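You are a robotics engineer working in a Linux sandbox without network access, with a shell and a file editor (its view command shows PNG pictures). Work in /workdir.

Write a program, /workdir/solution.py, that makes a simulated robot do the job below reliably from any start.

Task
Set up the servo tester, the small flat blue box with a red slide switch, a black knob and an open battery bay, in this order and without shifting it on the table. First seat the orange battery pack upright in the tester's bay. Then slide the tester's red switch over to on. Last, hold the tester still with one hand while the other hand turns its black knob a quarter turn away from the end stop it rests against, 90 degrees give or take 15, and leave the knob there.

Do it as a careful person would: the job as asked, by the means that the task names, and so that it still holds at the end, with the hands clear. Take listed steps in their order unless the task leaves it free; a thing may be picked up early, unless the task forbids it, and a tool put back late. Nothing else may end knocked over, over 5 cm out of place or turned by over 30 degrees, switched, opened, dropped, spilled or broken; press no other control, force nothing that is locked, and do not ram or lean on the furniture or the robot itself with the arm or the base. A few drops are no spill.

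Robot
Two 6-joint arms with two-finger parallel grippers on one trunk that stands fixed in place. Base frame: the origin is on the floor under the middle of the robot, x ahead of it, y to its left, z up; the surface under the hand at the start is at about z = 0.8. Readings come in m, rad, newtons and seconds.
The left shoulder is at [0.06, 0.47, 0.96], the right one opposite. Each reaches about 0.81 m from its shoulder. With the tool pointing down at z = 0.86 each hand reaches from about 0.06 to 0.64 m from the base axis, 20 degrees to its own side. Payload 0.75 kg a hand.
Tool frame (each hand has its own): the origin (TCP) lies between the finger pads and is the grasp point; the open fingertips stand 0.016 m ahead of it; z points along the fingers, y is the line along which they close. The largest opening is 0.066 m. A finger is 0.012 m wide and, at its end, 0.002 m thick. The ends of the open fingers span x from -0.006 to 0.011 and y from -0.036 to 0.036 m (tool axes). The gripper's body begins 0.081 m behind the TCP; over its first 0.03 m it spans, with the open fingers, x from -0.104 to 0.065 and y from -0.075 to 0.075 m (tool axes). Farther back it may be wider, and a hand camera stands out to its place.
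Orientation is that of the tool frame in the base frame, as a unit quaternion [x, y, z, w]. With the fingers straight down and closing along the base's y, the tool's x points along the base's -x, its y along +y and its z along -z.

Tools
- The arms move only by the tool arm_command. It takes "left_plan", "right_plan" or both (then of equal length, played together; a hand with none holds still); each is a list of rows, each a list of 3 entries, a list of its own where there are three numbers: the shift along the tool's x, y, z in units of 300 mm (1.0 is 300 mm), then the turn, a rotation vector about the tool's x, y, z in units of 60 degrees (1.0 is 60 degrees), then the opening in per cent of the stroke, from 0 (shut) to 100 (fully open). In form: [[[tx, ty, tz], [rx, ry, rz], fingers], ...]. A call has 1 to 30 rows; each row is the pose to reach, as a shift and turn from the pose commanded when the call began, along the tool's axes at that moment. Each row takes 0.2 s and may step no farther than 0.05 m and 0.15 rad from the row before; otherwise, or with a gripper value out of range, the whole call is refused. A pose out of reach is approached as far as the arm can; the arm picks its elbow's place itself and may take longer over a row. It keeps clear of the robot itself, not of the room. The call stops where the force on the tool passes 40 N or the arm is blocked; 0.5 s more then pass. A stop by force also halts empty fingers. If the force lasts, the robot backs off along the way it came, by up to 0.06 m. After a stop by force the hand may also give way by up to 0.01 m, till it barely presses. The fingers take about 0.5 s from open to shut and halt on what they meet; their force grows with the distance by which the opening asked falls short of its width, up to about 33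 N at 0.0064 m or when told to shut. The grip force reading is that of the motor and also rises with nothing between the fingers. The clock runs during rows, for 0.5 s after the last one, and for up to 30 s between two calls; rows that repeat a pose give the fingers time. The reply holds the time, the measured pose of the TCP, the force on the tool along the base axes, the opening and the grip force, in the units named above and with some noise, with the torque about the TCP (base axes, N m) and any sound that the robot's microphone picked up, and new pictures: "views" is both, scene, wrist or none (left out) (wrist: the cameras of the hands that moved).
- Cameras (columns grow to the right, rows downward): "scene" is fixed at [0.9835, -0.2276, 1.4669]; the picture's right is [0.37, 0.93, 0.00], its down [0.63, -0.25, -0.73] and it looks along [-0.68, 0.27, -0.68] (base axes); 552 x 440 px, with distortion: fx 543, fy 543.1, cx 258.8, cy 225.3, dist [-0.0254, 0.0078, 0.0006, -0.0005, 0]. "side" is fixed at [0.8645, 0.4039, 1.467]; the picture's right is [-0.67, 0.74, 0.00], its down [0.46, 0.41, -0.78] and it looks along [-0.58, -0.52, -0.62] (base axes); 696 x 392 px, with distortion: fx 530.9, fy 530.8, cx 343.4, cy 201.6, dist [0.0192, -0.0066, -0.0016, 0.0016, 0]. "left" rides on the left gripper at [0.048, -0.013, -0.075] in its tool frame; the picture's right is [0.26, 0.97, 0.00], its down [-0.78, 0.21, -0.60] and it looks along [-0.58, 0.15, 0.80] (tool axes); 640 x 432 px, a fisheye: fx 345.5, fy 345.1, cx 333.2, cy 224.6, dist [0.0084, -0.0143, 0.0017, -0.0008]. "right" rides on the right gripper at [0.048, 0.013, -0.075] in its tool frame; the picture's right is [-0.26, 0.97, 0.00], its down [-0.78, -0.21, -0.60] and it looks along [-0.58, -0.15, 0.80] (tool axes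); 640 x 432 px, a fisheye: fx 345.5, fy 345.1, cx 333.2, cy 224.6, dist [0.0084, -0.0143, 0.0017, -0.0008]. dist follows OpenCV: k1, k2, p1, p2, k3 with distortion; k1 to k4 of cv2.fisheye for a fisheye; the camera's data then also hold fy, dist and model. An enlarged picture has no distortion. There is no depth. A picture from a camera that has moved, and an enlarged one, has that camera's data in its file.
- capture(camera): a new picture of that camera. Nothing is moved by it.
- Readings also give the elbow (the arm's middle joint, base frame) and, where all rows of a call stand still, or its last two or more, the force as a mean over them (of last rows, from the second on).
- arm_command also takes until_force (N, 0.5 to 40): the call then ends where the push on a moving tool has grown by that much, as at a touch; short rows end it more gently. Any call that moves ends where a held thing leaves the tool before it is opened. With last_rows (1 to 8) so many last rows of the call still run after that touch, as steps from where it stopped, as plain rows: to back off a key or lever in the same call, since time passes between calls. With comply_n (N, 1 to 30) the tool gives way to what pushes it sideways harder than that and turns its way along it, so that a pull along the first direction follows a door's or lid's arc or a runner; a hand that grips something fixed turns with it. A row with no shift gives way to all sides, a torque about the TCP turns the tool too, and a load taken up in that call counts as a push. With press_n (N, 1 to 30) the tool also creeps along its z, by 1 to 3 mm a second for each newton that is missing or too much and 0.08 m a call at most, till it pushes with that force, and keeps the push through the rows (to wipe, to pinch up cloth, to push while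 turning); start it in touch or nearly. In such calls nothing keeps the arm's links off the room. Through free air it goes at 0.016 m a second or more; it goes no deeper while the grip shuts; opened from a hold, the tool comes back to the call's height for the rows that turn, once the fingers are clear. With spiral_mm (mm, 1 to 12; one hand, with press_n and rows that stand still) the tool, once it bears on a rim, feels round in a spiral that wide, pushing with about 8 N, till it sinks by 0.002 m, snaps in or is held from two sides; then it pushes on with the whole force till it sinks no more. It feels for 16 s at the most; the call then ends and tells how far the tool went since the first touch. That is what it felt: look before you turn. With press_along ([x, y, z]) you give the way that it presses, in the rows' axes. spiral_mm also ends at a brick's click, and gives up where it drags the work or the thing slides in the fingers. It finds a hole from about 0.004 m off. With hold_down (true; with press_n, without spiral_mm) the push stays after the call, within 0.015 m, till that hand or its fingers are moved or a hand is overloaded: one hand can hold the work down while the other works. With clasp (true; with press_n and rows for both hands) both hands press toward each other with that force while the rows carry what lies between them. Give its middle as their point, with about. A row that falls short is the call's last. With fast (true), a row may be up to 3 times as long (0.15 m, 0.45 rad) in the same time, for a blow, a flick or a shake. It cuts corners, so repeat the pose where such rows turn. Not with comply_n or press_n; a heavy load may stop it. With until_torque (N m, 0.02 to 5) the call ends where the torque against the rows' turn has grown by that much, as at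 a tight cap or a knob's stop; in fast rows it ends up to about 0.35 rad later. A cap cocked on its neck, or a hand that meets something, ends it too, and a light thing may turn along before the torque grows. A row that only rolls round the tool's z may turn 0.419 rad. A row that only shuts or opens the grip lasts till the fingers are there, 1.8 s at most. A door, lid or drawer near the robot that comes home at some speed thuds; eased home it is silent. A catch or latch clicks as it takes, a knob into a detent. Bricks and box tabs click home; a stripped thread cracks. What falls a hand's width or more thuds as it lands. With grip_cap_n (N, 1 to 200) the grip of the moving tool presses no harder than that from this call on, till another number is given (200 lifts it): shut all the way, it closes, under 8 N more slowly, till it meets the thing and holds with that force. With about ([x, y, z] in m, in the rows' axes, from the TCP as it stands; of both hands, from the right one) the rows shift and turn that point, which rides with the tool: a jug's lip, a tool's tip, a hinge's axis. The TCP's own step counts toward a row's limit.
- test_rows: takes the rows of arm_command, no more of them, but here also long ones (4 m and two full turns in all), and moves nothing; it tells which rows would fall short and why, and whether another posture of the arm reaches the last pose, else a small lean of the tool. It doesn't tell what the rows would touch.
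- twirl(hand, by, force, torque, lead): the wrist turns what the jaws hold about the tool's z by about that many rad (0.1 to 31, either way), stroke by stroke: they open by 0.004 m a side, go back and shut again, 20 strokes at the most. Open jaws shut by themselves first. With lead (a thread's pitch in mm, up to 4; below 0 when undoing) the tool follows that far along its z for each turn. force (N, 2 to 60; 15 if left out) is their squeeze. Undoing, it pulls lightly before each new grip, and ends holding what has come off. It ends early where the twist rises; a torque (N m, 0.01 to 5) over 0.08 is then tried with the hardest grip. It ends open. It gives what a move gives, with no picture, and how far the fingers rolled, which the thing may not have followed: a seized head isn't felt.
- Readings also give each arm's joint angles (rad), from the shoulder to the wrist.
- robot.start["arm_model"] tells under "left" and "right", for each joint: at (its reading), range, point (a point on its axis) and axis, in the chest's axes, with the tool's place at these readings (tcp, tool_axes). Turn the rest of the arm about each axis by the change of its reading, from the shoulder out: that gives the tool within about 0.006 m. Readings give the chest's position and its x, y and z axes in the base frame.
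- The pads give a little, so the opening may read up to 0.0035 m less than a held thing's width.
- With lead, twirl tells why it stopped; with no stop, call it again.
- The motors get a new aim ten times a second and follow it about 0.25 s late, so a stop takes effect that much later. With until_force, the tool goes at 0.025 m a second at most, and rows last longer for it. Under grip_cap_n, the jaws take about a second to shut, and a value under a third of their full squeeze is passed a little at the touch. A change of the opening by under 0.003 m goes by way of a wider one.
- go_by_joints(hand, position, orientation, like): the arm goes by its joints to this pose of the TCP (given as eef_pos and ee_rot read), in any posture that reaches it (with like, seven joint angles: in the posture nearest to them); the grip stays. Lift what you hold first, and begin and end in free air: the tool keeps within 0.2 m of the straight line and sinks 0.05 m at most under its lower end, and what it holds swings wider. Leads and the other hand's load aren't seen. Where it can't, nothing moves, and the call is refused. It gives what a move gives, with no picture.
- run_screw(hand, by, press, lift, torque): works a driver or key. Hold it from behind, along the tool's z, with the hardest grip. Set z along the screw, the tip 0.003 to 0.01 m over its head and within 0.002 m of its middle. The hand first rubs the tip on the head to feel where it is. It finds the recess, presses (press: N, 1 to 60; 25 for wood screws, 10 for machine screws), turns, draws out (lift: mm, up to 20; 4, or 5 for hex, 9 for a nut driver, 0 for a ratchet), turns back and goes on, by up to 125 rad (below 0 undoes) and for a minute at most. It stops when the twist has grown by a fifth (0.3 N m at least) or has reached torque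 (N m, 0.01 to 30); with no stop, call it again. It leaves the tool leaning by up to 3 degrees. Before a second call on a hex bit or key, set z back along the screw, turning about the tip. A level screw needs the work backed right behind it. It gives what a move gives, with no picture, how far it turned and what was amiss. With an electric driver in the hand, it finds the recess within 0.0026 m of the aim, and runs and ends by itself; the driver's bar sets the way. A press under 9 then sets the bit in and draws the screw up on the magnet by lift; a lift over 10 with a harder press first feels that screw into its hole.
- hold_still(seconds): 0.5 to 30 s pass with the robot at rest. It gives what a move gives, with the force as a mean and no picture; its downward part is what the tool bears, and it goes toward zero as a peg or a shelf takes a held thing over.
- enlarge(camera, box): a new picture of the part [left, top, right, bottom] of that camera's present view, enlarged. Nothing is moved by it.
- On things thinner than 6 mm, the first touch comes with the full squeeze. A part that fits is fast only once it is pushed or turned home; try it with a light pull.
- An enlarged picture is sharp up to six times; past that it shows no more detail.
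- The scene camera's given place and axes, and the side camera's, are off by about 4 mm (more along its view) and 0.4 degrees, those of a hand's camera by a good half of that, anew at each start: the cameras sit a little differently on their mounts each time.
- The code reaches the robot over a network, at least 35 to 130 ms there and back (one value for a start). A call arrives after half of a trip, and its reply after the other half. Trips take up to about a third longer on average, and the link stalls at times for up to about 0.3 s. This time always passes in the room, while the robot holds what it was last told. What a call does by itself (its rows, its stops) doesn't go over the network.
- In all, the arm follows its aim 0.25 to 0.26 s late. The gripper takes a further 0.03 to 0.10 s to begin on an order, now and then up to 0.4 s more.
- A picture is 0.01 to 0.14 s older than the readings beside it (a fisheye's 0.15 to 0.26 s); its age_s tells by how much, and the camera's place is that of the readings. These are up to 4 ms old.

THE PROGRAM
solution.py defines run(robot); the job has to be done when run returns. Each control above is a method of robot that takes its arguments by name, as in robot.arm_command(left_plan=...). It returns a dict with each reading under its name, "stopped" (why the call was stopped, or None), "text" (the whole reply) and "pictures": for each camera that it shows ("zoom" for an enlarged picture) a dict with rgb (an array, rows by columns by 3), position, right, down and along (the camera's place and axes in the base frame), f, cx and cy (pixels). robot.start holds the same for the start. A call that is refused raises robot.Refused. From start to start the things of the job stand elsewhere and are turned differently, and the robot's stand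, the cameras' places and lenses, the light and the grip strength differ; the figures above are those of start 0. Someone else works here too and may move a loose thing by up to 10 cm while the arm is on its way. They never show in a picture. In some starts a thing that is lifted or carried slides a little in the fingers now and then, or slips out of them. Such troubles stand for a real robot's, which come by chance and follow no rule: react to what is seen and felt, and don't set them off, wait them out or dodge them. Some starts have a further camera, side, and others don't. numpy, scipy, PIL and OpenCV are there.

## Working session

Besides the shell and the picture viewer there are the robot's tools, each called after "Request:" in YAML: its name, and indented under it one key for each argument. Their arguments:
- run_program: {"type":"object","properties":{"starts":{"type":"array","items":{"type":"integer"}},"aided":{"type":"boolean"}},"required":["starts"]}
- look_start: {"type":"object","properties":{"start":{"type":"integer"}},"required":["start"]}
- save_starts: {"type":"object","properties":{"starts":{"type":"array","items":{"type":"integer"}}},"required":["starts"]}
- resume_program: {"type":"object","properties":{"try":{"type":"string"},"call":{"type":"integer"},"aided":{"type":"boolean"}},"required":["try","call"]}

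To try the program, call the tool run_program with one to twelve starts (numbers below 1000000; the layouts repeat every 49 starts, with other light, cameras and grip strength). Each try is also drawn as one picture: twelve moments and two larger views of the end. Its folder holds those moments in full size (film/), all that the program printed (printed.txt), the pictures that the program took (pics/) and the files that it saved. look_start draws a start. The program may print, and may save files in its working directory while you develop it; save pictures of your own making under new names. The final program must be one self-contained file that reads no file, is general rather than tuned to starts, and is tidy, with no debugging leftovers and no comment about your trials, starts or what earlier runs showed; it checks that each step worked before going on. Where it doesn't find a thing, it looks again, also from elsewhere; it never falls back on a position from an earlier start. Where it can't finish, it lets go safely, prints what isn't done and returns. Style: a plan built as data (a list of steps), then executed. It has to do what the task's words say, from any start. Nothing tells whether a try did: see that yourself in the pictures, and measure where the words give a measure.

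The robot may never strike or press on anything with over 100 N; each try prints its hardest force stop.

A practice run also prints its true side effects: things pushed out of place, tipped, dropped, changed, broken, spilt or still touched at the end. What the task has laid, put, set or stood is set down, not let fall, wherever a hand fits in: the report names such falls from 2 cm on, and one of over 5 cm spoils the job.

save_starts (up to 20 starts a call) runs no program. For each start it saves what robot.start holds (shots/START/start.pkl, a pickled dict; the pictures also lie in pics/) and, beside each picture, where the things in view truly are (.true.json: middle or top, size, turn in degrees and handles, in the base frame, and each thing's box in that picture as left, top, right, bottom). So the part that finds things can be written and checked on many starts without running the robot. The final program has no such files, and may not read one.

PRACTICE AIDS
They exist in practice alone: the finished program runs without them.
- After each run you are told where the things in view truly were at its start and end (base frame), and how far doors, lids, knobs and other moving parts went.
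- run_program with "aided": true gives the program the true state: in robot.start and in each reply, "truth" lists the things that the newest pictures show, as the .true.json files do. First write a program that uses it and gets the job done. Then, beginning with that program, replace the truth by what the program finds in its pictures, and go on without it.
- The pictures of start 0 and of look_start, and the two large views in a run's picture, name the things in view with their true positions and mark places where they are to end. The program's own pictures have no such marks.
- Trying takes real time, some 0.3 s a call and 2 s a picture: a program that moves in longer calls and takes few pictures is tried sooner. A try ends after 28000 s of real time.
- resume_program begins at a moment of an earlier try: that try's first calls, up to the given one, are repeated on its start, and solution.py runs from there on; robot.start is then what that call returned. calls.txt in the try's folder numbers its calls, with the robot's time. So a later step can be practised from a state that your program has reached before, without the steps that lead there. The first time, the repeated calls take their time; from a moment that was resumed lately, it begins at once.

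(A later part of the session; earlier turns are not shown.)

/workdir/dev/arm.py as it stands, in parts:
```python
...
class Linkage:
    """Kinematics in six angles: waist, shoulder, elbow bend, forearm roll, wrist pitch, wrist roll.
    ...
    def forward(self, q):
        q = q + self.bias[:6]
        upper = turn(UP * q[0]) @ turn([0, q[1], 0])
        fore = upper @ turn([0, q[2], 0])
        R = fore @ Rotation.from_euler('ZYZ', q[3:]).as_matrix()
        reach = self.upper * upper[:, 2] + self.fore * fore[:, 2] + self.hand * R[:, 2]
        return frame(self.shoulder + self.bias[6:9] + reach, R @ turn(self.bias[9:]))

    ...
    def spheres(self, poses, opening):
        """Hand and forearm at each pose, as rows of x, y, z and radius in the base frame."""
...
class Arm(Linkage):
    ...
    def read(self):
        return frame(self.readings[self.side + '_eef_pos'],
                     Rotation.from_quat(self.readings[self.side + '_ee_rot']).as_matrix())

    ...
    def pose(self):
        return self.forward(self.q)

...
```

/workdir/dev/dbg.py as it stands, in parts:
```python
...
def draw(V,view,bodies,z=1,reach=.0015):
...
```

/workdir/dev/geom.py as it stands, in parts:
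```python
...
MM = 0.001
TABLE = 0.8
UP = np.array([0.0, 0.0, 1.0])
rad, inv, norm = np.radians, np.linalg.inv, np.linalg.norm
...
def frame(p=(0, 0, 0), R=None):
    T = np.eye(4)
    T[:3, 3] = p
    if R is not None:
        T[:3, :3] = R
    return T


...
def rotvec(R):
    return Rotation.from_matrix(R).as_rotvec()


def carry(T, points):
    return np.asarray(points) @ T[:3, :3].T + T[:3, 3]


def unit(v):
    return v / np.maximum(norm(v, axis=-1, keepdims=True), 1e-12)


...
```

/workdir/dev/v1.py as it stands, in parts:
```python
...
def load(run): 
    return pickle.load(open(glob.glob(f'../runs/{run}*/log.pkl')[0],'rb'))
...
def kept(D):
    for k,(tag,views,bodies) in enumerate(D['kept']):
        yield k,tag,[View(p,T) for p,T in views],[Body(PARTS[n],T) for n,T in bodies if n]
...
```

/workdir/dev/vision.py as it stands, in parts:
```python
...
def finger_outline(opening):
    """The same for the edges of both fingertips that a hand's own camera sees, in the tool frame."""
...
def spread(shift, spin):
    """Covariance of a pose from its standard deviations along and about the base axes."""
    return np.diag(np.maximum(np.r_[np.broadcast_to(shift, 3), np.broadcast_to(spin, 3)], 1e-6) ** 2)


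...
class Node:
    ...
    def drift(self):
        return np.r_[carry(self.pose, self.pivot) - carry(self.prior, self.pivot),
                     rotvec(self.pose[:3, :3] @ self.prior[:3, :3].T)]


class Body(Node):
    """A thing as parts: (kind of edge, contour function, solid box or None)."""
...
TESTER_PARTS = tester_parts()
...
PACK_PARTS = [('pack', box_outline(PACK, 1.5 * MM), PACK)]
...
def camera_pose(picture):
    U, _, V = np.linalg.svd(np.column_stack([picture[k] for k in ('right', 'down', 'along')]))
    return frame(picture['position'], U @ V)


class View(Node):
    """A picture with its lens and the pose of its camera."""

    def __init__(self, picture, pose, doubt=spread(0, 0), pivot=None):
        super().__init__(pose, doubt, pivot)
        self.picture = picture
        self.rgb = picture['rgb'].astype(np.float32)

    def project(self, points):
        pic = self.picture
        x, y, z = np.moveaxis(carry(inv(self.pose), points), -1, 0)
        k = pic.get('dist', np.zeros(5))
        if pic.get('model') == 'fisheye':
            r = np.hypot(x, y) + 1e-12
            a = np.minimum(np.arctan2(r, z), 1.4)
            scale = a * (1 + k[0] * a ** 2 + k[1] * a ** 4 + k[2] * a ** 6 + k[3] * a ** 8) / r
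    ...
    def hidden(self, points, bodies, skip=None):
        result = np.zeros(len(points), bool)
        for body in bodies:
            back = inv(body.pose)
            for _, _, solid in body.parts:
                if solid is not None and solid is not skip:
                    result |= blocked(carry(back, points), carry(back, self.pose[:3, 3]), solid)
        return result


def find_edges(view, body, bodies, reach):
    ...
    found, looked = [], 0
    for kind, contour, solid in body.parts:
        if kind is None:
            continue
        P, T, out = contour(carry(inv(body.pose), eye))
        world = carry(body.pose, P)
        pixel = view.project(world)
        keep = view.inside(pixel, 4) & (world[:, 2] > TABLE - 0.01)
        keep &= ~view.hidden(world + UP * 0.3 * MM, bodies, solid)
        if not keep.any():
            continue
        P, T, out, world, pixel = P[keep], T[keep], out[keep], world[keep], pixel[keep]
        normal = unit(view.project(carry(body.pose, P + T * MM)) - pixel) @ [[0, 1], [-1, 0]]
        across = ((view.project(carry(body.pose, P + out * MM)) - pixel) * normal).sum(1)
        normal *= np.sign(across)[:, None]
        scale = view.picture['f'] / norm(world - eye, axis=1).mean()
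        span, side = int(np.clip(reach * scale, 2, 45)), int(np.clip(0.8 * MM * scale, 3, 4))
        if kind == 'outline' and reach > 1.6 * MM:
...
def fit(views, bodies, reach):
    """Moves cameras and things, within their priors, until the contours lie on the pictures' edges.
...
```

```bash
cd /workdir; cat dev/build.py dev/devtail.py dev/v1.py dev/j1.py dev/t_plan.py dev/dbg.py; ls runs; cat runs/007*/printed.txt
```

```text
import sys,re
dev='dev' in sys.argv
parts=[]
for m in('geom','vision','arm','plan','bench','job'):
    L=open(f'/workdir/dev/{m}.py').read().split('\n')
    if m!='geom': L=L[1:]
    if not dev: L=[l for l in L if not l.endswith('#DBG')]
    parts.append('\n'.join(L).strip('\n'))
s='\n\n\n'.join(parts)+'\n'
if dev: s+=open('/workdir/dev/devtail.py').read()
for a in sys.argv[2:]: s+='\n'+open('/workdir/dev/'+a).read()
open('/workdir/solution.py','w').write(s)
compile(s,'s','exec'); print(len(s.split('\n')),'lines')


# ---- development only
import pickle, traceback, time
KEPT = []
np.set_printoptions(linewidth=220, suppress=True)


def show(T):
    return '[%s | %s]' % (' '.join('%.1f' % v for v in T[:3, 3] * 1e3), ' '.join('%.1f' % v for v in np.degrees(rotvec(T[:3, :3]))))


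def keep(tag, views, bodies):
    KEPT.append((tag, [(v.picture, v.pose.copy()) for v in views], [(b.parts[0][0], b.pose.copy()) for b in bodies]))


def truth(job):
    r = job.bench.robot.last_truth
    if r is None:
        return
    r = job.bench.robot.enlarge(camera='scene', box=[0, 0, 500, 390]).get('truth', [])
    note('   TRUTH', '; '.join('%s %s' % (t['name'][-7:], t['now'] if 'now' in t else (t['centre'], t['yaw'], t['tilt'])) for t in r if 'now' in t and 'tester' in t['name'] or t['name'] in ('battery pack', 'servo tester')))


class Recorder:
    def __init__(self, robot):
        self.robot, self.start, self.Refused, self.log = robot, robot.start, robot.Refused, []
        self.last_truth = robot.start.get('truth')

    def __getattr__(self, name):
        def call(**kw):
            r = getattr(self.robot, name)(**kw)
            self.log.append((name, kw, r))
            extra = [l for l in r['text'].split('\n') if not l.startswith(('left', 'right', 'chest', 'clock')) and 'times;' not in l]
            if extra and name != 'capture':
                note('   TEXT', extra)
            return r
        return call


plain_run = run


def run(robot):
    rec = Recorder(robot)
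    try:
        plain_run(rec)
    except Exception:
        print(traceback.format_exc())
    finally:
        print('calls', len(rec.log), 'pictures', sum(len(r.get('pictures', {})) for _, _, r in rec.log), 'clock', max([r.get('clock', 0) for _, _, r in rec.log] + [0]))
        pickle.dump(dict(start=robot.start, log=rec.log, kept=KEPT), open('log.pkl', 'wb'))
from dbg import *
import vision as V
from bench import *
def load(run): 
    return pickle.load(open(glob.glob(f'../runs/{run}*/log.pkl')[0],'rb'))
PARTS={'case':TESTER_PARTS,'switch':SWITCH_PARTS,'pack':PACK_PARTS}
def kept(D):
    for k,(tag,views,bodies) in enumerate(D['kept']):
        yield k,tag,[View(p,T) for p,T in views],[Body(PARTS[n],T) for n,T in bodies if n]
if __name__=='__main__':
    D=load(sys.argv[1]); want=[int(a) for a in sys.argv[2:]]; ims=[]
    for k,tag,views,bodies in kept(D):
        print(k,tag,len(views),end='; ')
        if k in want: ims+=[draw(V,v,bodies) for v in views]
    if ims: tile(ims,3 if len(ims)>4 else 2)
from v1 import *
D=load(sys.argv[1]); st=D['start']
for side in('left','right'):
    arm=Linkage(st,side); s=1 if side=='right' else -1; aim=None; prev=None
    def Q(r): j=r[side+'_joint angles']; return np.array([s*j[0],j[1]+.1974,j[3]-.1974,s*j[4],j[5],s*j[6]])
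    for name,kw,r in D['log']:
        if name=='go_by_joints' and kw['hand']==side: aim=frame(kw['position'],Rotation.from_quat(kw['orientation']).as_matrix()); prev=Q(r)
        if name=='arm_command' and side+'_plan' in kw:
            P=[aim@frame(np.array(a)*.3,turn(np.array(b)*rad(60))) for a,b,c in kw[side+'_plan']]; aim=P[-1]; C=arm.joints(np.array(P)); q=Q(r)
            qi=arm.joints(frame(r[side+'_eef_pos'],Rotation.from_quat(r[side+'_ee_rot']).as_matrix()))
            f=lambda v:' '.join('%4.0f'%x for x in v*1e3)
            if len(C)>3: print(side[0],'%5.1f n%2d'%(r['clock'],len(C)),'moved',f(q-prev),'| e at edge',f(q-C[-2]),'| e relaxed',f(q-C[-1]),'| ik-j',f(qi-q))
            prev=q
from dbg import *
from plan import *
import plan,time
L=json.load(open('../layouts.json')); st=pickle.load(open('../shots/0/start.pkl','rb'))
arms=[Linkage(st,s) for s in('left','right')]
out=[]; plan.note=lambda *a:out.append(' '.join(map(str,a)))
for s in (sys.argv[1:] or L):
    l=L[s]; T=flat(*l['t'][:2],rad(l['t'][2])); t0=time.time(); out.clear()
    for f in(lambda:plan_slide(arms,T,0),lambda:plan_turn(arms,T,rad(-90))):
        try: f()
        except Trouble as e: out.append('FAIL')
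    print(s,' | '.join(out),'%.0fs'%(time.time()-t0),flush=True)
import sys,pickle,json,glob
sys.path.insert(0,'/workdir')
from tile import tile
import numpy as np,cv2
np.set_printoptions(linewidth=200,suppress=True,precision=2)
def draw(V,view,bodies,z=1,reach=.0015):
    im=cv2.resize(view.picture['rgb'][:,:,::-1],None,fx=z,fy=z,interpolation=cv2.INTER_CUBIC).copy()
    for b in bodies:
        for kind,contour,solid in b.parts:
            if kind is None: continue
            P=contour(V.carry(V.inv(b.pose),view.pose[:3,3]))[0]
            w=V.carry(b.pose,P); w=w[~view.hidden(w+V.UP*.0003,bodies,solid)]
            for p in view.project(w):
                if abs(p).max()<3000: cv2.circle(im,tuple(np.round(((p+.5)*z-.5)*16).astype(int).tolist()),16,(255,0,255),-1,cv2.LINE_AA,4)
        for p in V.find_edges(view,b,bodies,reach)[0][:,5:]:
            cv2.circle(im,tuple(np.round(((p+.5)*z-.5)*16).astype(int).tolist()),16,(0,255,0),-1,cv2.LINE_AA,4)
    return im
def rectify(V,view,T,z,box=(-70,70,-50,50),s=6):
    x,y=np.meshgrid(np.arange(box[0],box[1],1/s),np.arange(box[3],box[2],-1/s))
    px=view.project(V.carry(T,np.stack([x,y,0*x+z],-1)*.001))
    im=view.colours(px)[:,:,::-1].astype(np.uint8).copy()
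    for k in range(box[0],box[1],10): cv2.line(im,((k-box[0])*s,0),((k-box[0])*s,2000),(0,255,0) if k else (0,0,255),1)
    for k in range(box[2],box[3],10): cv2.line(im,(0,(box[3]-k)*s),(2000,(box[3]-k)*s),(0,255,0) if k else (0,0,255),1)
    return im
003_start3
004_start4
005_start8
006_start3
006_start8
007_start8
== find the tester and the battery pack
tester in scene 0.73 [376.0 -55.1 800.0 | -0.0 -0.0 -67.6]
tester in side 0.70 [372.4 -51.9 800.0 | 0.0 0.0 -67.4]
pack in scene 0.39 [499.7 160.5 836.0 | 0.0 -0.0 154.2]
== seat the battery pack in the bay
carry cost 0.3 l tilt18 bank -0 bend1.27 lift0.74 > l tilt18 bank -0 bend1.01 lift0.84 width 0.022000000000000002 seat
     6.2 r n12 way --+0-- miss [  1 -20  -3  -1  -1  -4] mm [-0.4 -0.1  6.8] lag [[-2, 3], [7, 26], [-1, 14], [-2, 2], [-3, 2], [-2, -1]]
    11.9 l n15 way -+---+ miss [ 2  1 -4  3  6 -1] mm [1.1 1.2 0.3] lag [[-2, 4], [8, 46], [2, 10], [-2, 5], [-3, 9], [-3, 2]]
sight left [np.float64(0.51), np.float64(0.51)] [-4.7 -3.3  4.5 -1.6  0.2  1.3] sd [1.3 1.2 0.7] pack [0.0 -0.0 -0.0 | -0.0 -0.0 0.0]
    15.4 l n10 way +-++-- miss [-2 -1 -4  4 -8 -7] mm [ 1.6 -2.   2.6] lag [[-4, 4], [8, 45], [-2, 10], [2, 5], [-3, 1], [-3, -2]]
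sight left [np.float64(0.47), np.float64(0.47)] [-2.1 -0.3 -0.2  0.2 -0.1 -0. ] sd [1.1 1.2 0.7] pack [-1.8 -5.9 0.0 | -0.0 -0.0 -2.0]
    18.5 l n 8 way +++--+ miss [ 4 -1 -4 -5  4  5] mm [1.  0.9 1.7] lag [[-1, 4], [7, 45], [-6, 10], [2, 3], [-3, 6], [2, 3]]
sight left [np.float64(0.76), np.float64(0.76)] [ 0.6  0.7 -0.4 -0.1  0.   0.1] sd [1.  1.2 0.6] pack [-0.5 -0.5 -0.0 | -0.0 -0.0 0.0]
    21.4 l n 7 way -+++-- miss [-2 -5 11 -2 -4 -4] mm [-2.4  0.2 -0.8] lag [[-1, 3], [2, 45], [5, 10], [0, 3], [-3, 2], [2, 3]]
    23.2 l n 3 way ++-+++ miss [-1  2  2  3  3 -4] mm [-1.4  0.5 -2.2] lag [[-2, 3], [4, 45], [5, 13], [2, 3], [0, 2], [-2, 3]]
    25.1 l n 3 way +----+ miss [ 0  2 -2 -7 -3  4] mm [ 0.3 -1.4 -0. ] lag [[-2, 3], [4, 46], [5, 11], [2, 3], [0, 1], [2, 3]]
    26.9 l n 3 way 0-+++- miss [ 0 -2 -1 -4  1  1] mm [-0.1 -0.8  1.5] lag [[-2, 3], [4, 44], [4, 11], [-2, 3], [1, 2], [2, 4]]
    28.9 l n 3 way 0+++-- miss [ 0  4 -3 -3  0  2] mm [ 0.4 -0.8 -0.8] lag [[-2, 3], [8, 44], [0, 11], [-5, 3], [1, 2], [2, 6]]
sight left [np.float64(0.62), np.float64(0.62)] [-0.   0.1 -0.2 -0.1  0.   0. ] sd [1.1 1.3 0.5] pack [-0.9 -1.1 0.0 | -0.0 -0.0 2.5]
gripped 0.0214 0.022000000000000002 [0.4 -1.3 0.7 | 1.1 -0.1 2.4]
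    36.6 l n24 way -++--+ miss [-3  0  3  1 -2 -4] mm [-1.2 -0.6 -0.8] lag [[-2, 0], [8, 44], [3, 11], [-5, 4], [1, 2], [-2, 6]]
track [[51, 78], [12, 78], [46, 78]] tester [[77, 175], [258, 366], [148, 210]] [1.7 1.2 0.5 | 0.1 -0.6 -1.9] sd [0.2 0.2 0.2 0.5 0.4 0.4]
    39.3 l n 5 way 0+++-- miss [ 1  3 -1  1  0  2] mm [ 0.5  0.3 -1.3] lag [[-2, 0], [10, 44], [2, 11], [-3, 4], [1, 2], [-2, 8]]
    41.4 l n 4 way 0++--+ miss [ 1 -2 -4  0  3 -3] mm [ 0.5 -0.3  2.7] lag [[-2, 0], [8, 44], [-2, 11], [-3, 3], [1, 5], [-5, 8]]
    43.2 l n 3 way 0++0-+ miss [ 1 -2  6  1 -5 -3] mm [ 0.1  0.8 -0.6] lag [[-2, 0], [6, 44], [4, 11], [-3, 3], [1, 2], [-8, 8]]
    45.1 l n 3 way 0+-0++ miss [ 1 -1  7  0 -7  4] mm [ 0.2  0.5 -1.6] lag [[-2, 0], [5, 44], [4, 17], [-3, 3], [-6, 2], [-4, 8]]
    47.1 l n 3 way -0-0+- miss [ 1 -1  4 -1  0 -2] mm [-0.2  0.9 -0.8] lag [[-2, 1], [5, 44], [4, 21], [-3, 3], [-6, 2], [-4, 5]]
    48.9 l n 3 way -+-00+ miss [ 1  1 -6  0  6  0] mm [0.5 0.1 1.3] lag [[-2, 2], [6, 44], [4, 15], [-3, 3], [-6, 2], [-4, 5]]
track [[42, 78], [12, 78], [40, 78]] tester [[69, 153], [262, 395], [169, 248]] [0.1 0.2 0.1 | 0.2 -0.1 -0.6] sd [0.2 0.2 0.2 0.5 0.4 0.5]
off [-0.1 -0.3 1.3 | 0.3 -0.2 -0.6]
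    52.7 l n10 way -+++-- miss [ 1  2 -4  1  1 -1] mm [ 1.3 -0.2  0.1] lag [[-2, 2], [6, 44], [4, 15], [-3, 3], [-6, 2], [-4, 5]]
lowered [-0.7 -1.2 2.1 | -0.1 0.1 0.1]
   press left lead [-0. 26. 15.  2.  9. -0.] e [  0. -17.  -5.  -2.  -9.   0.] [4.6, -6.3, 14.8]
pressed [0.4 -1.2 -0.1 | 0.0 -0.3 0.1]
   TRUTH ry pack ([0.383, -0.009, 0.858], 112.0, 0);  switch 0.0;  tester ([0.377, -0.053, 0.822], -68.0, 0); er knob -70.0
    61.9 l n14 way +--++- miss [ 1  6 -3  2  7 -1] mm [ 0.4  1.  -2.8] lag [[-2, 2], [6, 44], [4, 15], [-3, 3], [-6, 2], [-4, 5]]
inspect 0.67 [-0.0 -0.0 -0.0 | -0.0 0.0 0.0]
seated? 0.54 [1.6 0.9 -0.2 | 0.1 0.6 0.5]
switch [[19.0, 0.0], [19.0, 0.0003], [3.0, 0.0079], [3.0, 0.0119]]
pointer [(177, np.float64(163.7)), (181, np.float64(167.0))]
== slide the switch to on
slide cost 0.1 r tilt10 bank  3 bend1.18 lift0.81
    66.6 l n14 way +-+++- miss [  2 -17  -8  -3   3   2] mm [0.3 0.  7.7] lag [[0, 2], [6, 27], [-4, 15], [-6, 3], [-3, 2], [-4, 8]]
    71.9 r n17 way +++--+ miss [ 1 -4  5  1 -4  1] mm [-0.8 -0.1  0.6] lag [[-1, 3], [3, 26], [4, 14], [-2, 3], [-3, -2], [-1, 0]]
sight right [np.float64(0.54), np.float64(0.54)] [-0.1 -3.6  1.1 -0.9 -0.6 -2.2] sd [0.6 0.9 0.6] pack [-0.1 -0.0 -0.0 | -0.0 0.0 0.1]
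    75.3 r n 9 way -+++-- miss [ 0  3 -8  1  9 -4] mm [0.1 0.1 0.5] lag [[-1, 2], [6, 26], [-3, 14], [-1, 3], [-3, 8], [-1, 0]]
sight right [np.float64(0.42), np.float64(0.42)] [-0.7  1.1 -0.8 -0.3 -0.1 -0. ] sd [0.2 0.3 0.4] pack [0.0 0.0 0.0 | 0.0 0.0 0.0]
    78.0 r n 5 way -+++-0 miss [ 0  0  0 -3  2  3] mm [ 0.2 -0.7 -0.1] lag [[-1, 2], [6, 26], [-3, 14], [-4, 3], [-3, 10], [-1, 0]]
    80.2 r n 5 way 0+++-- miss [ 0  0  2  1 -2  1] mm [ 0.  -0.2 -0.4] lag [[-1, 2], [6, 26], [-2, 14], [-3, 3], [-3, 8], [-1, 2]]
   press right lead [-0. 23. 14.  1.  5. -0.] e [ -1. -14.  -6.  -1.  -7.  -1.] [3.5, 3.8, 14.2]
on cap [-44.9 -19.7 48.3 | -124.5 123.5 14.0] [-45.5 -20.1 50.9 | -124.6 123.3 13.9]
   TRUTH ry pack ([0.381, -0.008, 0.858], 112.0, 0);  switch 0.0005;  tester ([0.377, -0.053, 0.822], -67.0, 0); er knob -70.0
   slide 4 [ 1.3 -0.  -0.1] [  5.  -8. -17.  -4.  -1.   7.] [8.3, 14.7, 15.8] []
   slide 7 [ 5.   0.  -0.1] [  3.  -9. -15.  -4.  -2.   6.] [7.6, 13.6, 17.1] []
   slide 10 [ 7.8 -0.2  0. ] [  4.  -8. -16.  -5.   1.   6.] [7.5, 13.3, 17.0] []
   TEXT ['heard: click']
   slide 13 [10.6 -0.1  0. ] [  5.  -8. -18.  -5.   1.   6.] [7.2, 12.7, 16.1] ['heard: click']
   slide 16 [11.5 -0.2 -0.1] [  8.  -6. -21.  -6.  -0.   9.] [7.9, 15.8, 17.0] []
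   slide 19 [11.8 -0.3 -0. ] [ 11.  -5. -20.  -1.  -8.  10.] [9.3, 20.0, 14.7] []
   TRUTH ry pack ([0.381, -0.008, 0.858], 112.0, 0);  switch 0.012;  tester ([0.377, -0.053, 0.822], -67.0, 0); er knob -70.0
    93.7 r n14 way +--++- miss [-1 19  1  2 -2 -4] mm [-0.1 -0.6 -9.9] lag [[-1, 2], [6, 26], [-2, 14], [-3, 3], [-3, 8], [-1, 2]]
inspect 0.75 [0.1 -0.1 -0.0 | -0.0 0.0 0.0]
switch [[1.0, 0.0004], [3.0, 0.0044], [25.0, 0.0117], [25.0, 0.0118]]
== turn the knob a quarter turn
turn cost 1.4 r tilt14 bank  8 bend1.25 lift0.81 -90 hold l tilt40 bank  0 bend1.50 lift0.76 [-55. -26.  24.]
   102.2 r n19 way --+++- miss [ 1 -1  6  3  1 -3] mm [-1.8  0.1 -1.6] lag [[-1, 3], [6, 25], [4, 14], [0, 3], [-2, 8], [-1, 0]]
   108.3 l n22 way -++--+ miss [ 0 -2  0  5  3 -5] mm [-0.3  0.5  0.5] lag [[0, 2], [4, 27], [-4, 15], [-6, 8], [-3, 5], [-9, 8]]
sight left [np.float64(0.42), np.float64(0.42)] [-0.9  1.4 -0.4  0.2 -0.1  0.1] sd [0.5 0.4 0.4] pack [-0.8 0.2 -0.0 | 0.0 -0.0 -0.9]
   111.6 l n 9 way -+---+ miss [ -3  -2  -1   8  -5 -10] mm [ 0.2 -0.7  1.1] lag [[0, 1], [2, 27], [-4, 14], [-6, 16], [-3, 0], [-18, 8]]
sight left [np.float64(0.26), np.float64(0.26)] [-0.4 -0.1 -0.2 -0.  -0.  -0. ] sd [0.3 0.3 0.2] pack [-0.0 0.1 -0.0 | -0.0 0.0 0.1]
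Traceback (most recent call last):
  File "solution.py", line 1363, in run
    plain_run(rec)
    ~~~~~~~~~^^^^^
  File "solution.py", line 1311, in run
    step.act(job)
    ~~~~~~~~^^^^^
  File "solution.py", line 1261, in turn_knob
    self.enter(holder, hold, 0)
    ~~~~~~~~~~^^^^^^^^^^^^^^^^^
  File "solution.py", line 1130, in enter
    self.bench.sight(arm)
    ~~~~~~~~~~~~~~~~^^^^^
  File "solution.py", line 1086, in sight
    raise Trouble(f'the {arm.side} camera does not see what it should')
<run_path>.Trouble: the left camera does not see what it should

calls 65 pictures 24 clock 111.6
```

```bash
cd /workdir/dev; python3 j1.py 007; cat > /tmp/x.py <<'E'
import sys; sys.path.insert(0,'/workdir/dev')
from v1 import *
D=load('007'); st=D['start']
for side in('left','right'):
    arm=Linkage(st,side); s=1 if side=='right' else -1
    E=[]
    for name,kw,r in D['log']:
        if side+'_joint angles' in r:
            j=r[side+'_joint angles']; q=np.array([s*j[0],j[1]+.1974,j[3]-.1974,s*j[4],j[5],s*j[6]])
            T=frame(r[side+'_eef_pos'],Rotation.from_quat(r[side+'_ee_rot']).as_matrix()); F=arm.forward(q)
            E.append(np.r_[(F-T)[:3,3]*1e3,rotvec(F[:3,:3]@T[:3,:3].T)*1e3,j[2]])
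    E=np.array(E); print(side,E.mean(0),E.std(0))
print(st['arm_model']['left'])
E
python3 /tmp/x.py
```

```text
l  11.9 n20 moved  -80  395  -61  -74 -649 1113 | e at edge    5    8   11    5    7   -2 | e relaxed    3   28    5    3    4   -0 | ik-j   -1   -0   -0   -0    2   -1
l  15.4 n13 moved  310 -114  265  152 -145 -438 | e at edge   -4   46   -3   -1    2   -2 | e relaxed   -1   27    1    2   -4   -5 | ik-j   -0   -1    1    3   -0   -2
l  18.5 n11 moved   32   86   25  -26 -103   74 | e at edge   -1    7   -7    3    7    2 | e relaxed    3   25   -1    1    4    2 | ik-j    1   -0    1   -2   -1    0
l  21.4 n10 moved   -4   77   19    4  -91  -11 | e at edge    3    5    4   -1    2    1 | e relaxed    0   24   12   -1   -2    0 | ik-j   -0   -3    1    1   -1   -2
l  23.2 n 6 moved    0    7   -9    3    9    0 | e at edge   -2    7   11   -1    3   -0 | e relaxed   -1   28    8    1    5    0 | ik-j    0   -3    2    3   -3   -2
l  25.1 n 6 moved    2   -2   -5   -7   -7    7 | e at edge   -2   48    8   -4    0    3 | e relaxed    1   28    4   -4   -0    5 | ik-j   -0   -1    3    0   -2   -1
l  26.9 n 6 moved    0   -4    0    2    4    0 | e at edge    1   45    0   -3    3    8 | e relaxed    1   24    3   -2    3    7 | ik-j   -1   -1    3    1   -2   -4
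l  28.9 n 6 moved    0    6    0    2   -4   -3 | e at edge    1    9   -1   -5    1    6 | e relaxed    1   29    3   -2    0    5 | ik-j   -1   -2    1    0    1    0
l  36.6 n27 moved -342   59 -332 -142  286  447 | e at edge   -1   10   -0    4    2    0 | e relaxed   -3   28    5    0    2    2 | ik-j    1   -2    3   -0   -3   -2
l  39.3 n 8 moved    2    5   25    9  -41  -30 | e at edge   -0   12    1   -3    4    7 | e relaxed   -0   31    5    1    3    3 | ik-j   -0   -2    1   -0   -2    0
l  41.4 n 7 moved    0    0   12   -3  -21   -2 | e at edge   -0    9   -4    4    5   -5 | e relaxed   -0   26    0    0    5   -0 | ik-j   -0   -1    2   -0    0    0
l  43.2 n 6 moved    0    0   10    0   -6    2 | e at edge   -0    7    1   -0    2   -6 | e relaxed   -0   25    8   -0    0    0 | ik-j   -0   -1    3    1   -2   -2
l  45.1 n 6 moved    0    2    0    0   -1    5 | e at edge   -0    6   14   -0   -3   -4 | e relaxed   -0   25   11   -0   -2    4 | ik-j    0   -1    3   -0   -3   -0
l  47.1 n 6 moved    0    0   -3    0    5   -7 | e at edge    1   25   18   -0   -5    4 | e relaxed   -0   25   11   -0   -1   -1 | ik-j    0   -1    3   -1   -1    1
l  48.9 n 6 moved    0    2   -9    1    7    4 | e at edge    1    8   13    1    6   -3 | e relaxed   -0   27    4    1    6    2 | ik-j    0   -2    2   -1   -2   -1
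l  52.7 n13 moved   -2   22   53    6  -84   -9 | e at edge    3    9   -3   -1    3    6 | e relaxed    1   28    3    2   -1    1 | ik-j    0   -1    2   -1   -1   -1
l  54.8 n 7 moved    0    2    3    0    2   -2 | e at edge   -0  -17   -5   -1   -9   -0 | e relaxed   -0  -17   -5   -1   -9   -0 | ik-j    1    1    0   -1    0    1
l  61.9 n17 moved   10 -127  -66    9  202   -8 | e at edge   -1   50   13   -1   -1    6 | e relaxed    1   31    7    2    3    1 | ik-j    0    0   -0   -0    2   -1
l  66.6 n18 moved  557 -847  899   79   51 -239 | e at edge   -1   29   -6   -5   -2    9 | e relaxed    1   10   -0   -2    2    4 | ik-j    1   -2    2   -1   -1   -1
l 108.3 n27 moved -462  653 -241 -793 -613 1267 | e at edge    2    5   -5   12    4  -11 | e relaxed    1   16    5    7    2   -6 | ik-j   -0   -1    1   -3    0    3
l 111.6 n12 moved  -60  187  -98  -97 -101   75 | e at edge   -1    3   13   15    1  -16 | e relaxed   -2   15    3    8   -3   -8 | ik-j    0   -2    2    0   -1   -3
r   6.2 n15 moved -665 -684  919   -2 -441 -1064 | e at edge    4   29   -3   -2    4   -1 | e relaxed    2   10    3   -2    1   -3 | ik-j   -2   -3    2    1   -2   -1
r  71.9 n23 moved  646  822 -753  -50  -44  659 | e at edge   -0    5    1    3   -0   -1 | e relaxed    2   15    8    1   -3   -0 | ik-j   -1   -2    4   -1   -2    0
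r  75.3 n12 moved  -14  117   46   22 -166  -52 | e at edge    2    7   -2   -1    7   -4 | e relaxed    0   18    3    1    6   -4 | ik-j    0   -1   -1    0    1    0
r  78.0 n 8 moved   -4    7   26    0  -40    0 | e at edge    1    7   -4   -3    9   -1 | e relaxed   -0   17    5   -1    3   -1 | ik-j    1   -1    0   -1    1    4
r  80.2 n 8 moved    0   14   10    2  -26    3 | e at edge   -0    8   -3   -3    7    1 | e relaxed   -0   19    5   -0    1    1 | ik-j    1   -3    2    0    1    0
r  82.3 n 7 moved   -1    3    0    0   -3   -1 | e at edge   -1  -12   -9   -2   -6   -1 | e relaxed   -1  -12   -9   -2   -6   -1 | ik-j    0   -2    3    0   -1    0
r  93.7 n17 moved    6 -122  -73    5  213   -7 | e at edge   -1   47   12   -2   -2   -1 | e relaxed    1   37    4    1    4   -3 | ik-j   -2   -2    4    1   -3   -1
r 102.2 n23 moved -629 -785  696   51   79 -639 | e at edge    3   28    3    1   -3   -2 | e relaxed    1   18   11    3    3   -3 | ik-j   -0   -3    1   -1    0    1
left [ 0.23 -0.11  0.04  0.6   0.08 -0.67  0.  ] [0.23 0.23 0.39 1.12 1.12 1.01 0.  ]
right [ 0.23  0.15 -0.13 -0.45  0.88  0.69  0.  ] [0.2  0.22 0.26 1.   1.02 0.99 0.  ]
{'at': [0.86952, 0.1206, 0.0, 1.20183, -0.00035, 1.83294, 0.86848], 'range': [[-3.05433, 3.05433], [-1.81514, 1.22173], [0.0, 0.0], [0.03491, 3.10669], [-3.05433, 3.05433], [-1.8326, 2.19911], [-3.05433, 3.05433]], 'point': [[0.06, 0.47, -0.048], [0.06, 0.47, 0.0], [0.06, 0.47, 0.0], [0.1214, 0.3973, 0.2907], [0.2465, 0.2492, 0.3398], [0.309, 0.1751, 0.3644], [0.3081, 0.1762, 0.2597]], 'axis': [[0.0, 0.0, -1.0], [0.764, 0.6452, 0.0], [0.0, 0.0, 0.0], [0.764, 0.6452, 0.0], [-0.6254, 0.7406, -0.2459], [0.764, 0.6453, 0.0004], [0.0085, -0.0107, 0.9999]], 'slides': [False, False, False, False, False, False, False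], 'tcp': [0.3074, 0.1772, 0.1647], 'tool_axes': [[-1.0, 0.0001, 0.0078], [0.0002, 0.9999, 0.0107], [-0.0078, 0.0107, -0.9999]]}
```

```bash
cd /workdir/dev; python3 - <<'E'
import re
s=open('vision.py').read()
s=s.replace('''    """A picture with its lens and the pose of its camera."""

    def __init__(self, picture, pose, doubt=spread(0, 0), pivot=None):
        super().__init__(pose, doubt, pivot)
        self.picture = picture
        self.rgb = picture['rgb'].astype(np.float32)
''','''    """A picture with its lens, the pose of its camera and the spheres (x, y, z, radius) that stand in its way."""

    def __init__(self, picture, pose, doubt=spread(0, 0), pivot=None, blinds=np.zeros((0, 4))):
        super().__init__(pose, doubt, pivot)
        self.picture = picture
        self.rgb = picture['rgb'].astype(np.float32)
        blinds = np.c_[carry(inv(pose), blinds[:, :3]), blinds[:, 3]]
        self.blinds = blinds[norm(blinds[:, :3], axis=1) > blinds[:, 3] + 5 * MM]
''')
s=s.replace('''        result = np.zeros(len(points), bool)
        for body in bodies:''','''        rays, centres = carry(inv(self.pose), points), self.blinds[:, :3]
        along = np.clip(unit(rays) @ centres.T, 0, norm(rays, axis=1)[:, None])
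        result = ((centres ** 2).sum(1) - along ** 2 < self.blinds[:, 3] ** 2).any(1)
        for body in bodies:''')
s=s.replace('''        keep &= ~view.hidden(world + UP * 0.3 * MM, bodies, solid)
''','''        backdrop = eye + (world - eye) * ((eye[2] - TABLE) / (eye[2] - world[:, 2:]))
        keep &= ~view.hidden(backdrop if kind == 'case' else world + UP * 0.3 * MM, bodies, solid)
''')
open('vision.py','w').write(s)
E
cat > /tmp/x.py <<'E'
import sys; sys.path.insert(0,'/workdir/dev')
from v1 import *
D=load('007')
K=list(kept(D)); print([(k,t) for k,t,_,_ in K])
k,tag,views,bodies=K[-1]
v=views[0]
r=[r for n,kw,r in D['log'] if 'left_eef_pos' in r][-1]
arm=Linkage(D['start'],'left'); T=frame(r['left_eef_pos'],Rotation.from_quat(r['left_ee_rot']).as_matrix())
pic=D['start']['pictures']['left']; 
view = View(pic, camera_pose(pic), spread(3 * MM, rad(0.15))); T0=frame(D['start']['left_eef_pos'],Rotation.from_quat(D['start']['left_ee_rot']).as_matrix())
fit([view], [Body([('finger', finger_outline(.066), None)], T0)], 10 * MM); mount=inv(T0)@view.pose
v2=View(v.picture,v.pose,blinds=arm.spheres(v.pose@inv(mount),0.0))
print(fit([v2],bodies,.001))
im=draw(V,v2,bodies,2)
cv2.imwrite('/tmp/a.png',im)
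E
python3 /tmp/x.py
```

```text
[(0, 'sight'), (1, 'sight'), (2, 'sight'), (3, 'sight'), (4, 'track'), (5, 'track'), (6, 'seated'), (7, 'sight'), (8, 'sight'), (9, 'sight'), (10, 'sight')]
[[[ 64 133]
  [ 12  16]
  [  8  17]]]
```

View /tmp/a.png

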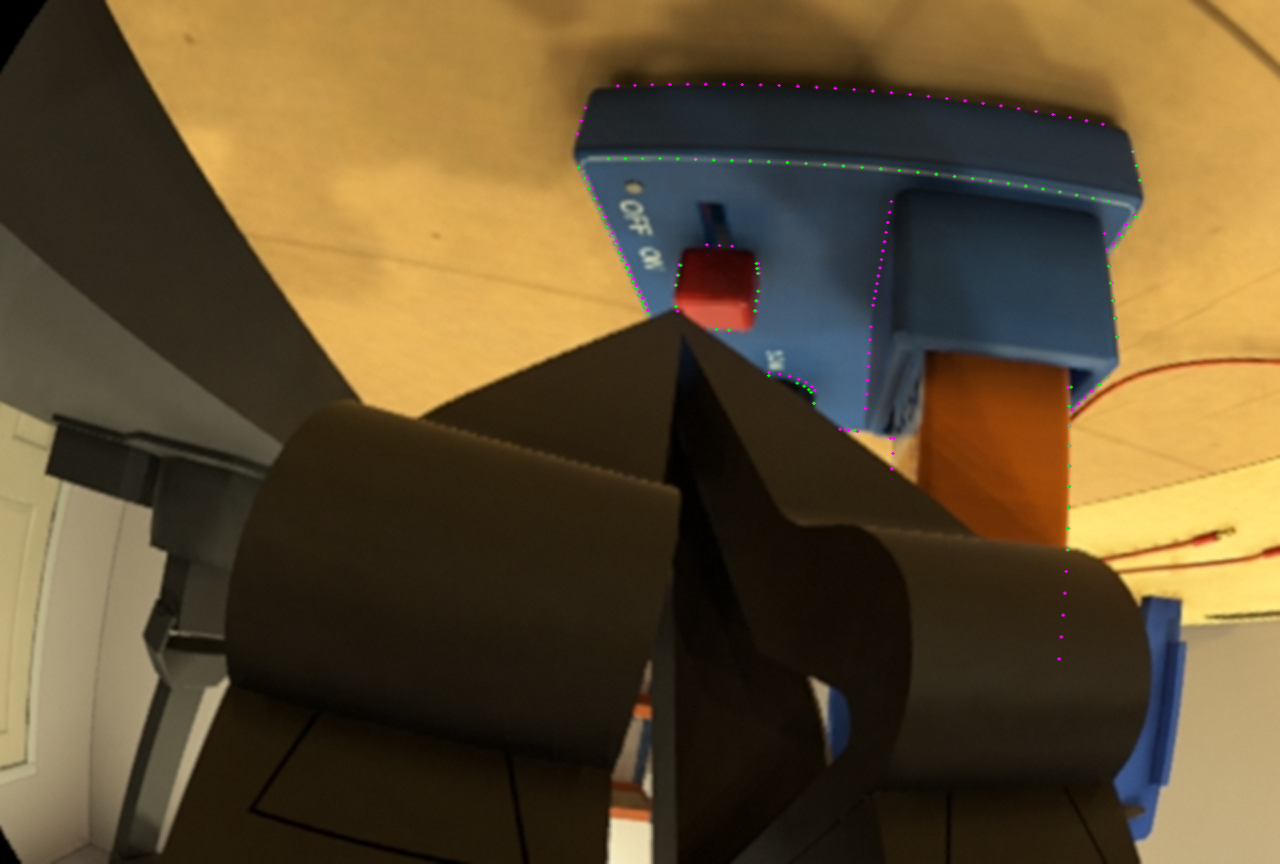

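```bash
cd /workdir/dev; cat > /tmp/x.py <<'E'
import sys; sys.path.insert(0,'/workdir/dev')
from v1 import *
D=load('007')
for thr in (66,30,15):
    V.is_table=lambda c:(c[..., 1] > 0.55 * c[..., 0]) & (c[..., 2] < 0.75 * c[..., 1]) & (c[..., 0] > thr)
    print(thr)
    for k,tag,views,bodies in kept(D):
        for v in views:
            if tag=='sight' and k in(1,2,3): continue
            v2=View(v.picture,v.pose,spread(4*MM,rad(1)) if v.picture.get('model')=='fisheye' else spread(4*MM,rad(.3)),[b for b in bodies if b.parts is TESTER_PARTS][0].pose[:3,3])
            t=fit([v2],[b for b in bodies if b.parts is not PACK_PARTS],.004)
            print('  ',k,tag,t[0,0],np.round(v2.drift()*[1e3,1e3,1e3,57,57,57],1))
E
python3 /tmp/x.py
```

```text
66
   0 sight [171 271] [ 0.   0.  -0.  -0.1 -0.   0. ]
   4 track [ 80 272] [-0.2  0.3  0.4 -0.   0.1 -0.1]
   4 track [259 366] [ 0.1  0.2  0.4  0.1 -0.  -0. ]
   4 track [148 190] [ 0.1 -0.1  0.2 -0.  -0.  -0. ]
   5 track [ 74 236] [-0.4  0.1  0.1 -0.2  0.1 -0. ]
   5 track [261 366] [ 0.1  0.2  0.4  0.1 -0.  -0. ]
   5 track [171 235] [ 0.3 -0.3  0.4  0.  -0.  -0. ]
   6 seated [264 366] [ 0.1  0.1  0.2  0.1 -0.  -0. ]
   6 seated [268 347] [ 0.3 -0.3  0.4 -0.  -0.1  0. ]
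   7 sight [208 349] [ 0.1 -0.  -0.1 -0.1 -0.1 -0. ]
   8 sight [158 352] [-0.  -0.  -0.  -0.1  0.1 -0. ]
   9 sight [112 296] [ 0.   0.   0.1  0.  -0.1  0. ]
   10 sight [ 68 219] [-0.4  0.1 -0.7  0.5  0.5 -0.4]
30
   0 sight [171 271] [ 0.   0.  -0.  -0.1 -0.   0. ]
   4 track [ 81 272] [-0.2  0.3  0.4 -0.   0.1 -0.1]
   4 track [259 366] [ 0.1  0.2  0.4  0.1 -0.  -0. ]
   4 track [148 190] [ 0.1 -0.1  0.2 -0.  -0.  -0. ]
   5 track [ 74 236] [-0.4  0.1  0.1 -0.2  0.1 -0. ]
   5 track [261 366] [ 0.1  0.2  0.4  0.1 -0.  -0. ]
   5 track [171 235] [ 0.3 -0.3  0.4  0.  -0.  -0. ]
   6 seated [264 366] [ 0.1  0.1  0.2  0.1 -0.  -0. ]
   6 seated [268 347] [ 0.3 -0.3  0.4 -0.  -0.1  0. ]
   7 sight [210 349] [ 0.1 -0.  -0.1 -0.1 -0.1 -0. ]
   8 sight [158 352] [-0.  -0.  -0.  -0.1  0.1 -0. ]
   9 sight [112 296] [ 0.   0.   0.1  0.  -0.1  0. ]
   10 sight [ 92 225] [-0.2  0.  -0.1  0.   0.1 -0.1]
15
   0 sight [171 271] [ 0.   0.  -0.  -0.1 -0.   0. ]
   4 track [ 81 272] [-0.2  0.3  0.4 -0.   0.1 -0.1]
   4 track [259 366] [ 0.1  0.2  0.4  0.1 -0.  -0. ]
   4 track [148 190] [ 0.1 -0.1  0.2 -0.  -0.  -0. ]
   5 track [ 74 236] [-0.4  0.1  0.1 -0.2  0.1 -0. ]
   5 track [261 366] [ 0.1  0.2  0.4  0.1 -0.  -0. ]
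   5 track [171 235] [ 0.3 -0.3  0.4  0.  -0.  -0. ]
   6 seated [264 366] [ 0.1  0.1  0.2  0.1 -0.  -0. ]
   6 seated [268 347] [ 0.3 -0.3  0.4 -0.  -0.1  0. ]
   7 sight [210 349] [ 0.1 -0.  -0.1 -0.1 -0.1 -0. ]
   8 sight [158 352] [-0.  -0.  -0.  -0.1  0.1 -0. ]
   9 sight [112 296] [ 0.   0.   0.1  0.  -0.1  0. ]
   10 sight [ 92 225] [-0.2  0.  -0.1  0.   0.1 -0.1]
```

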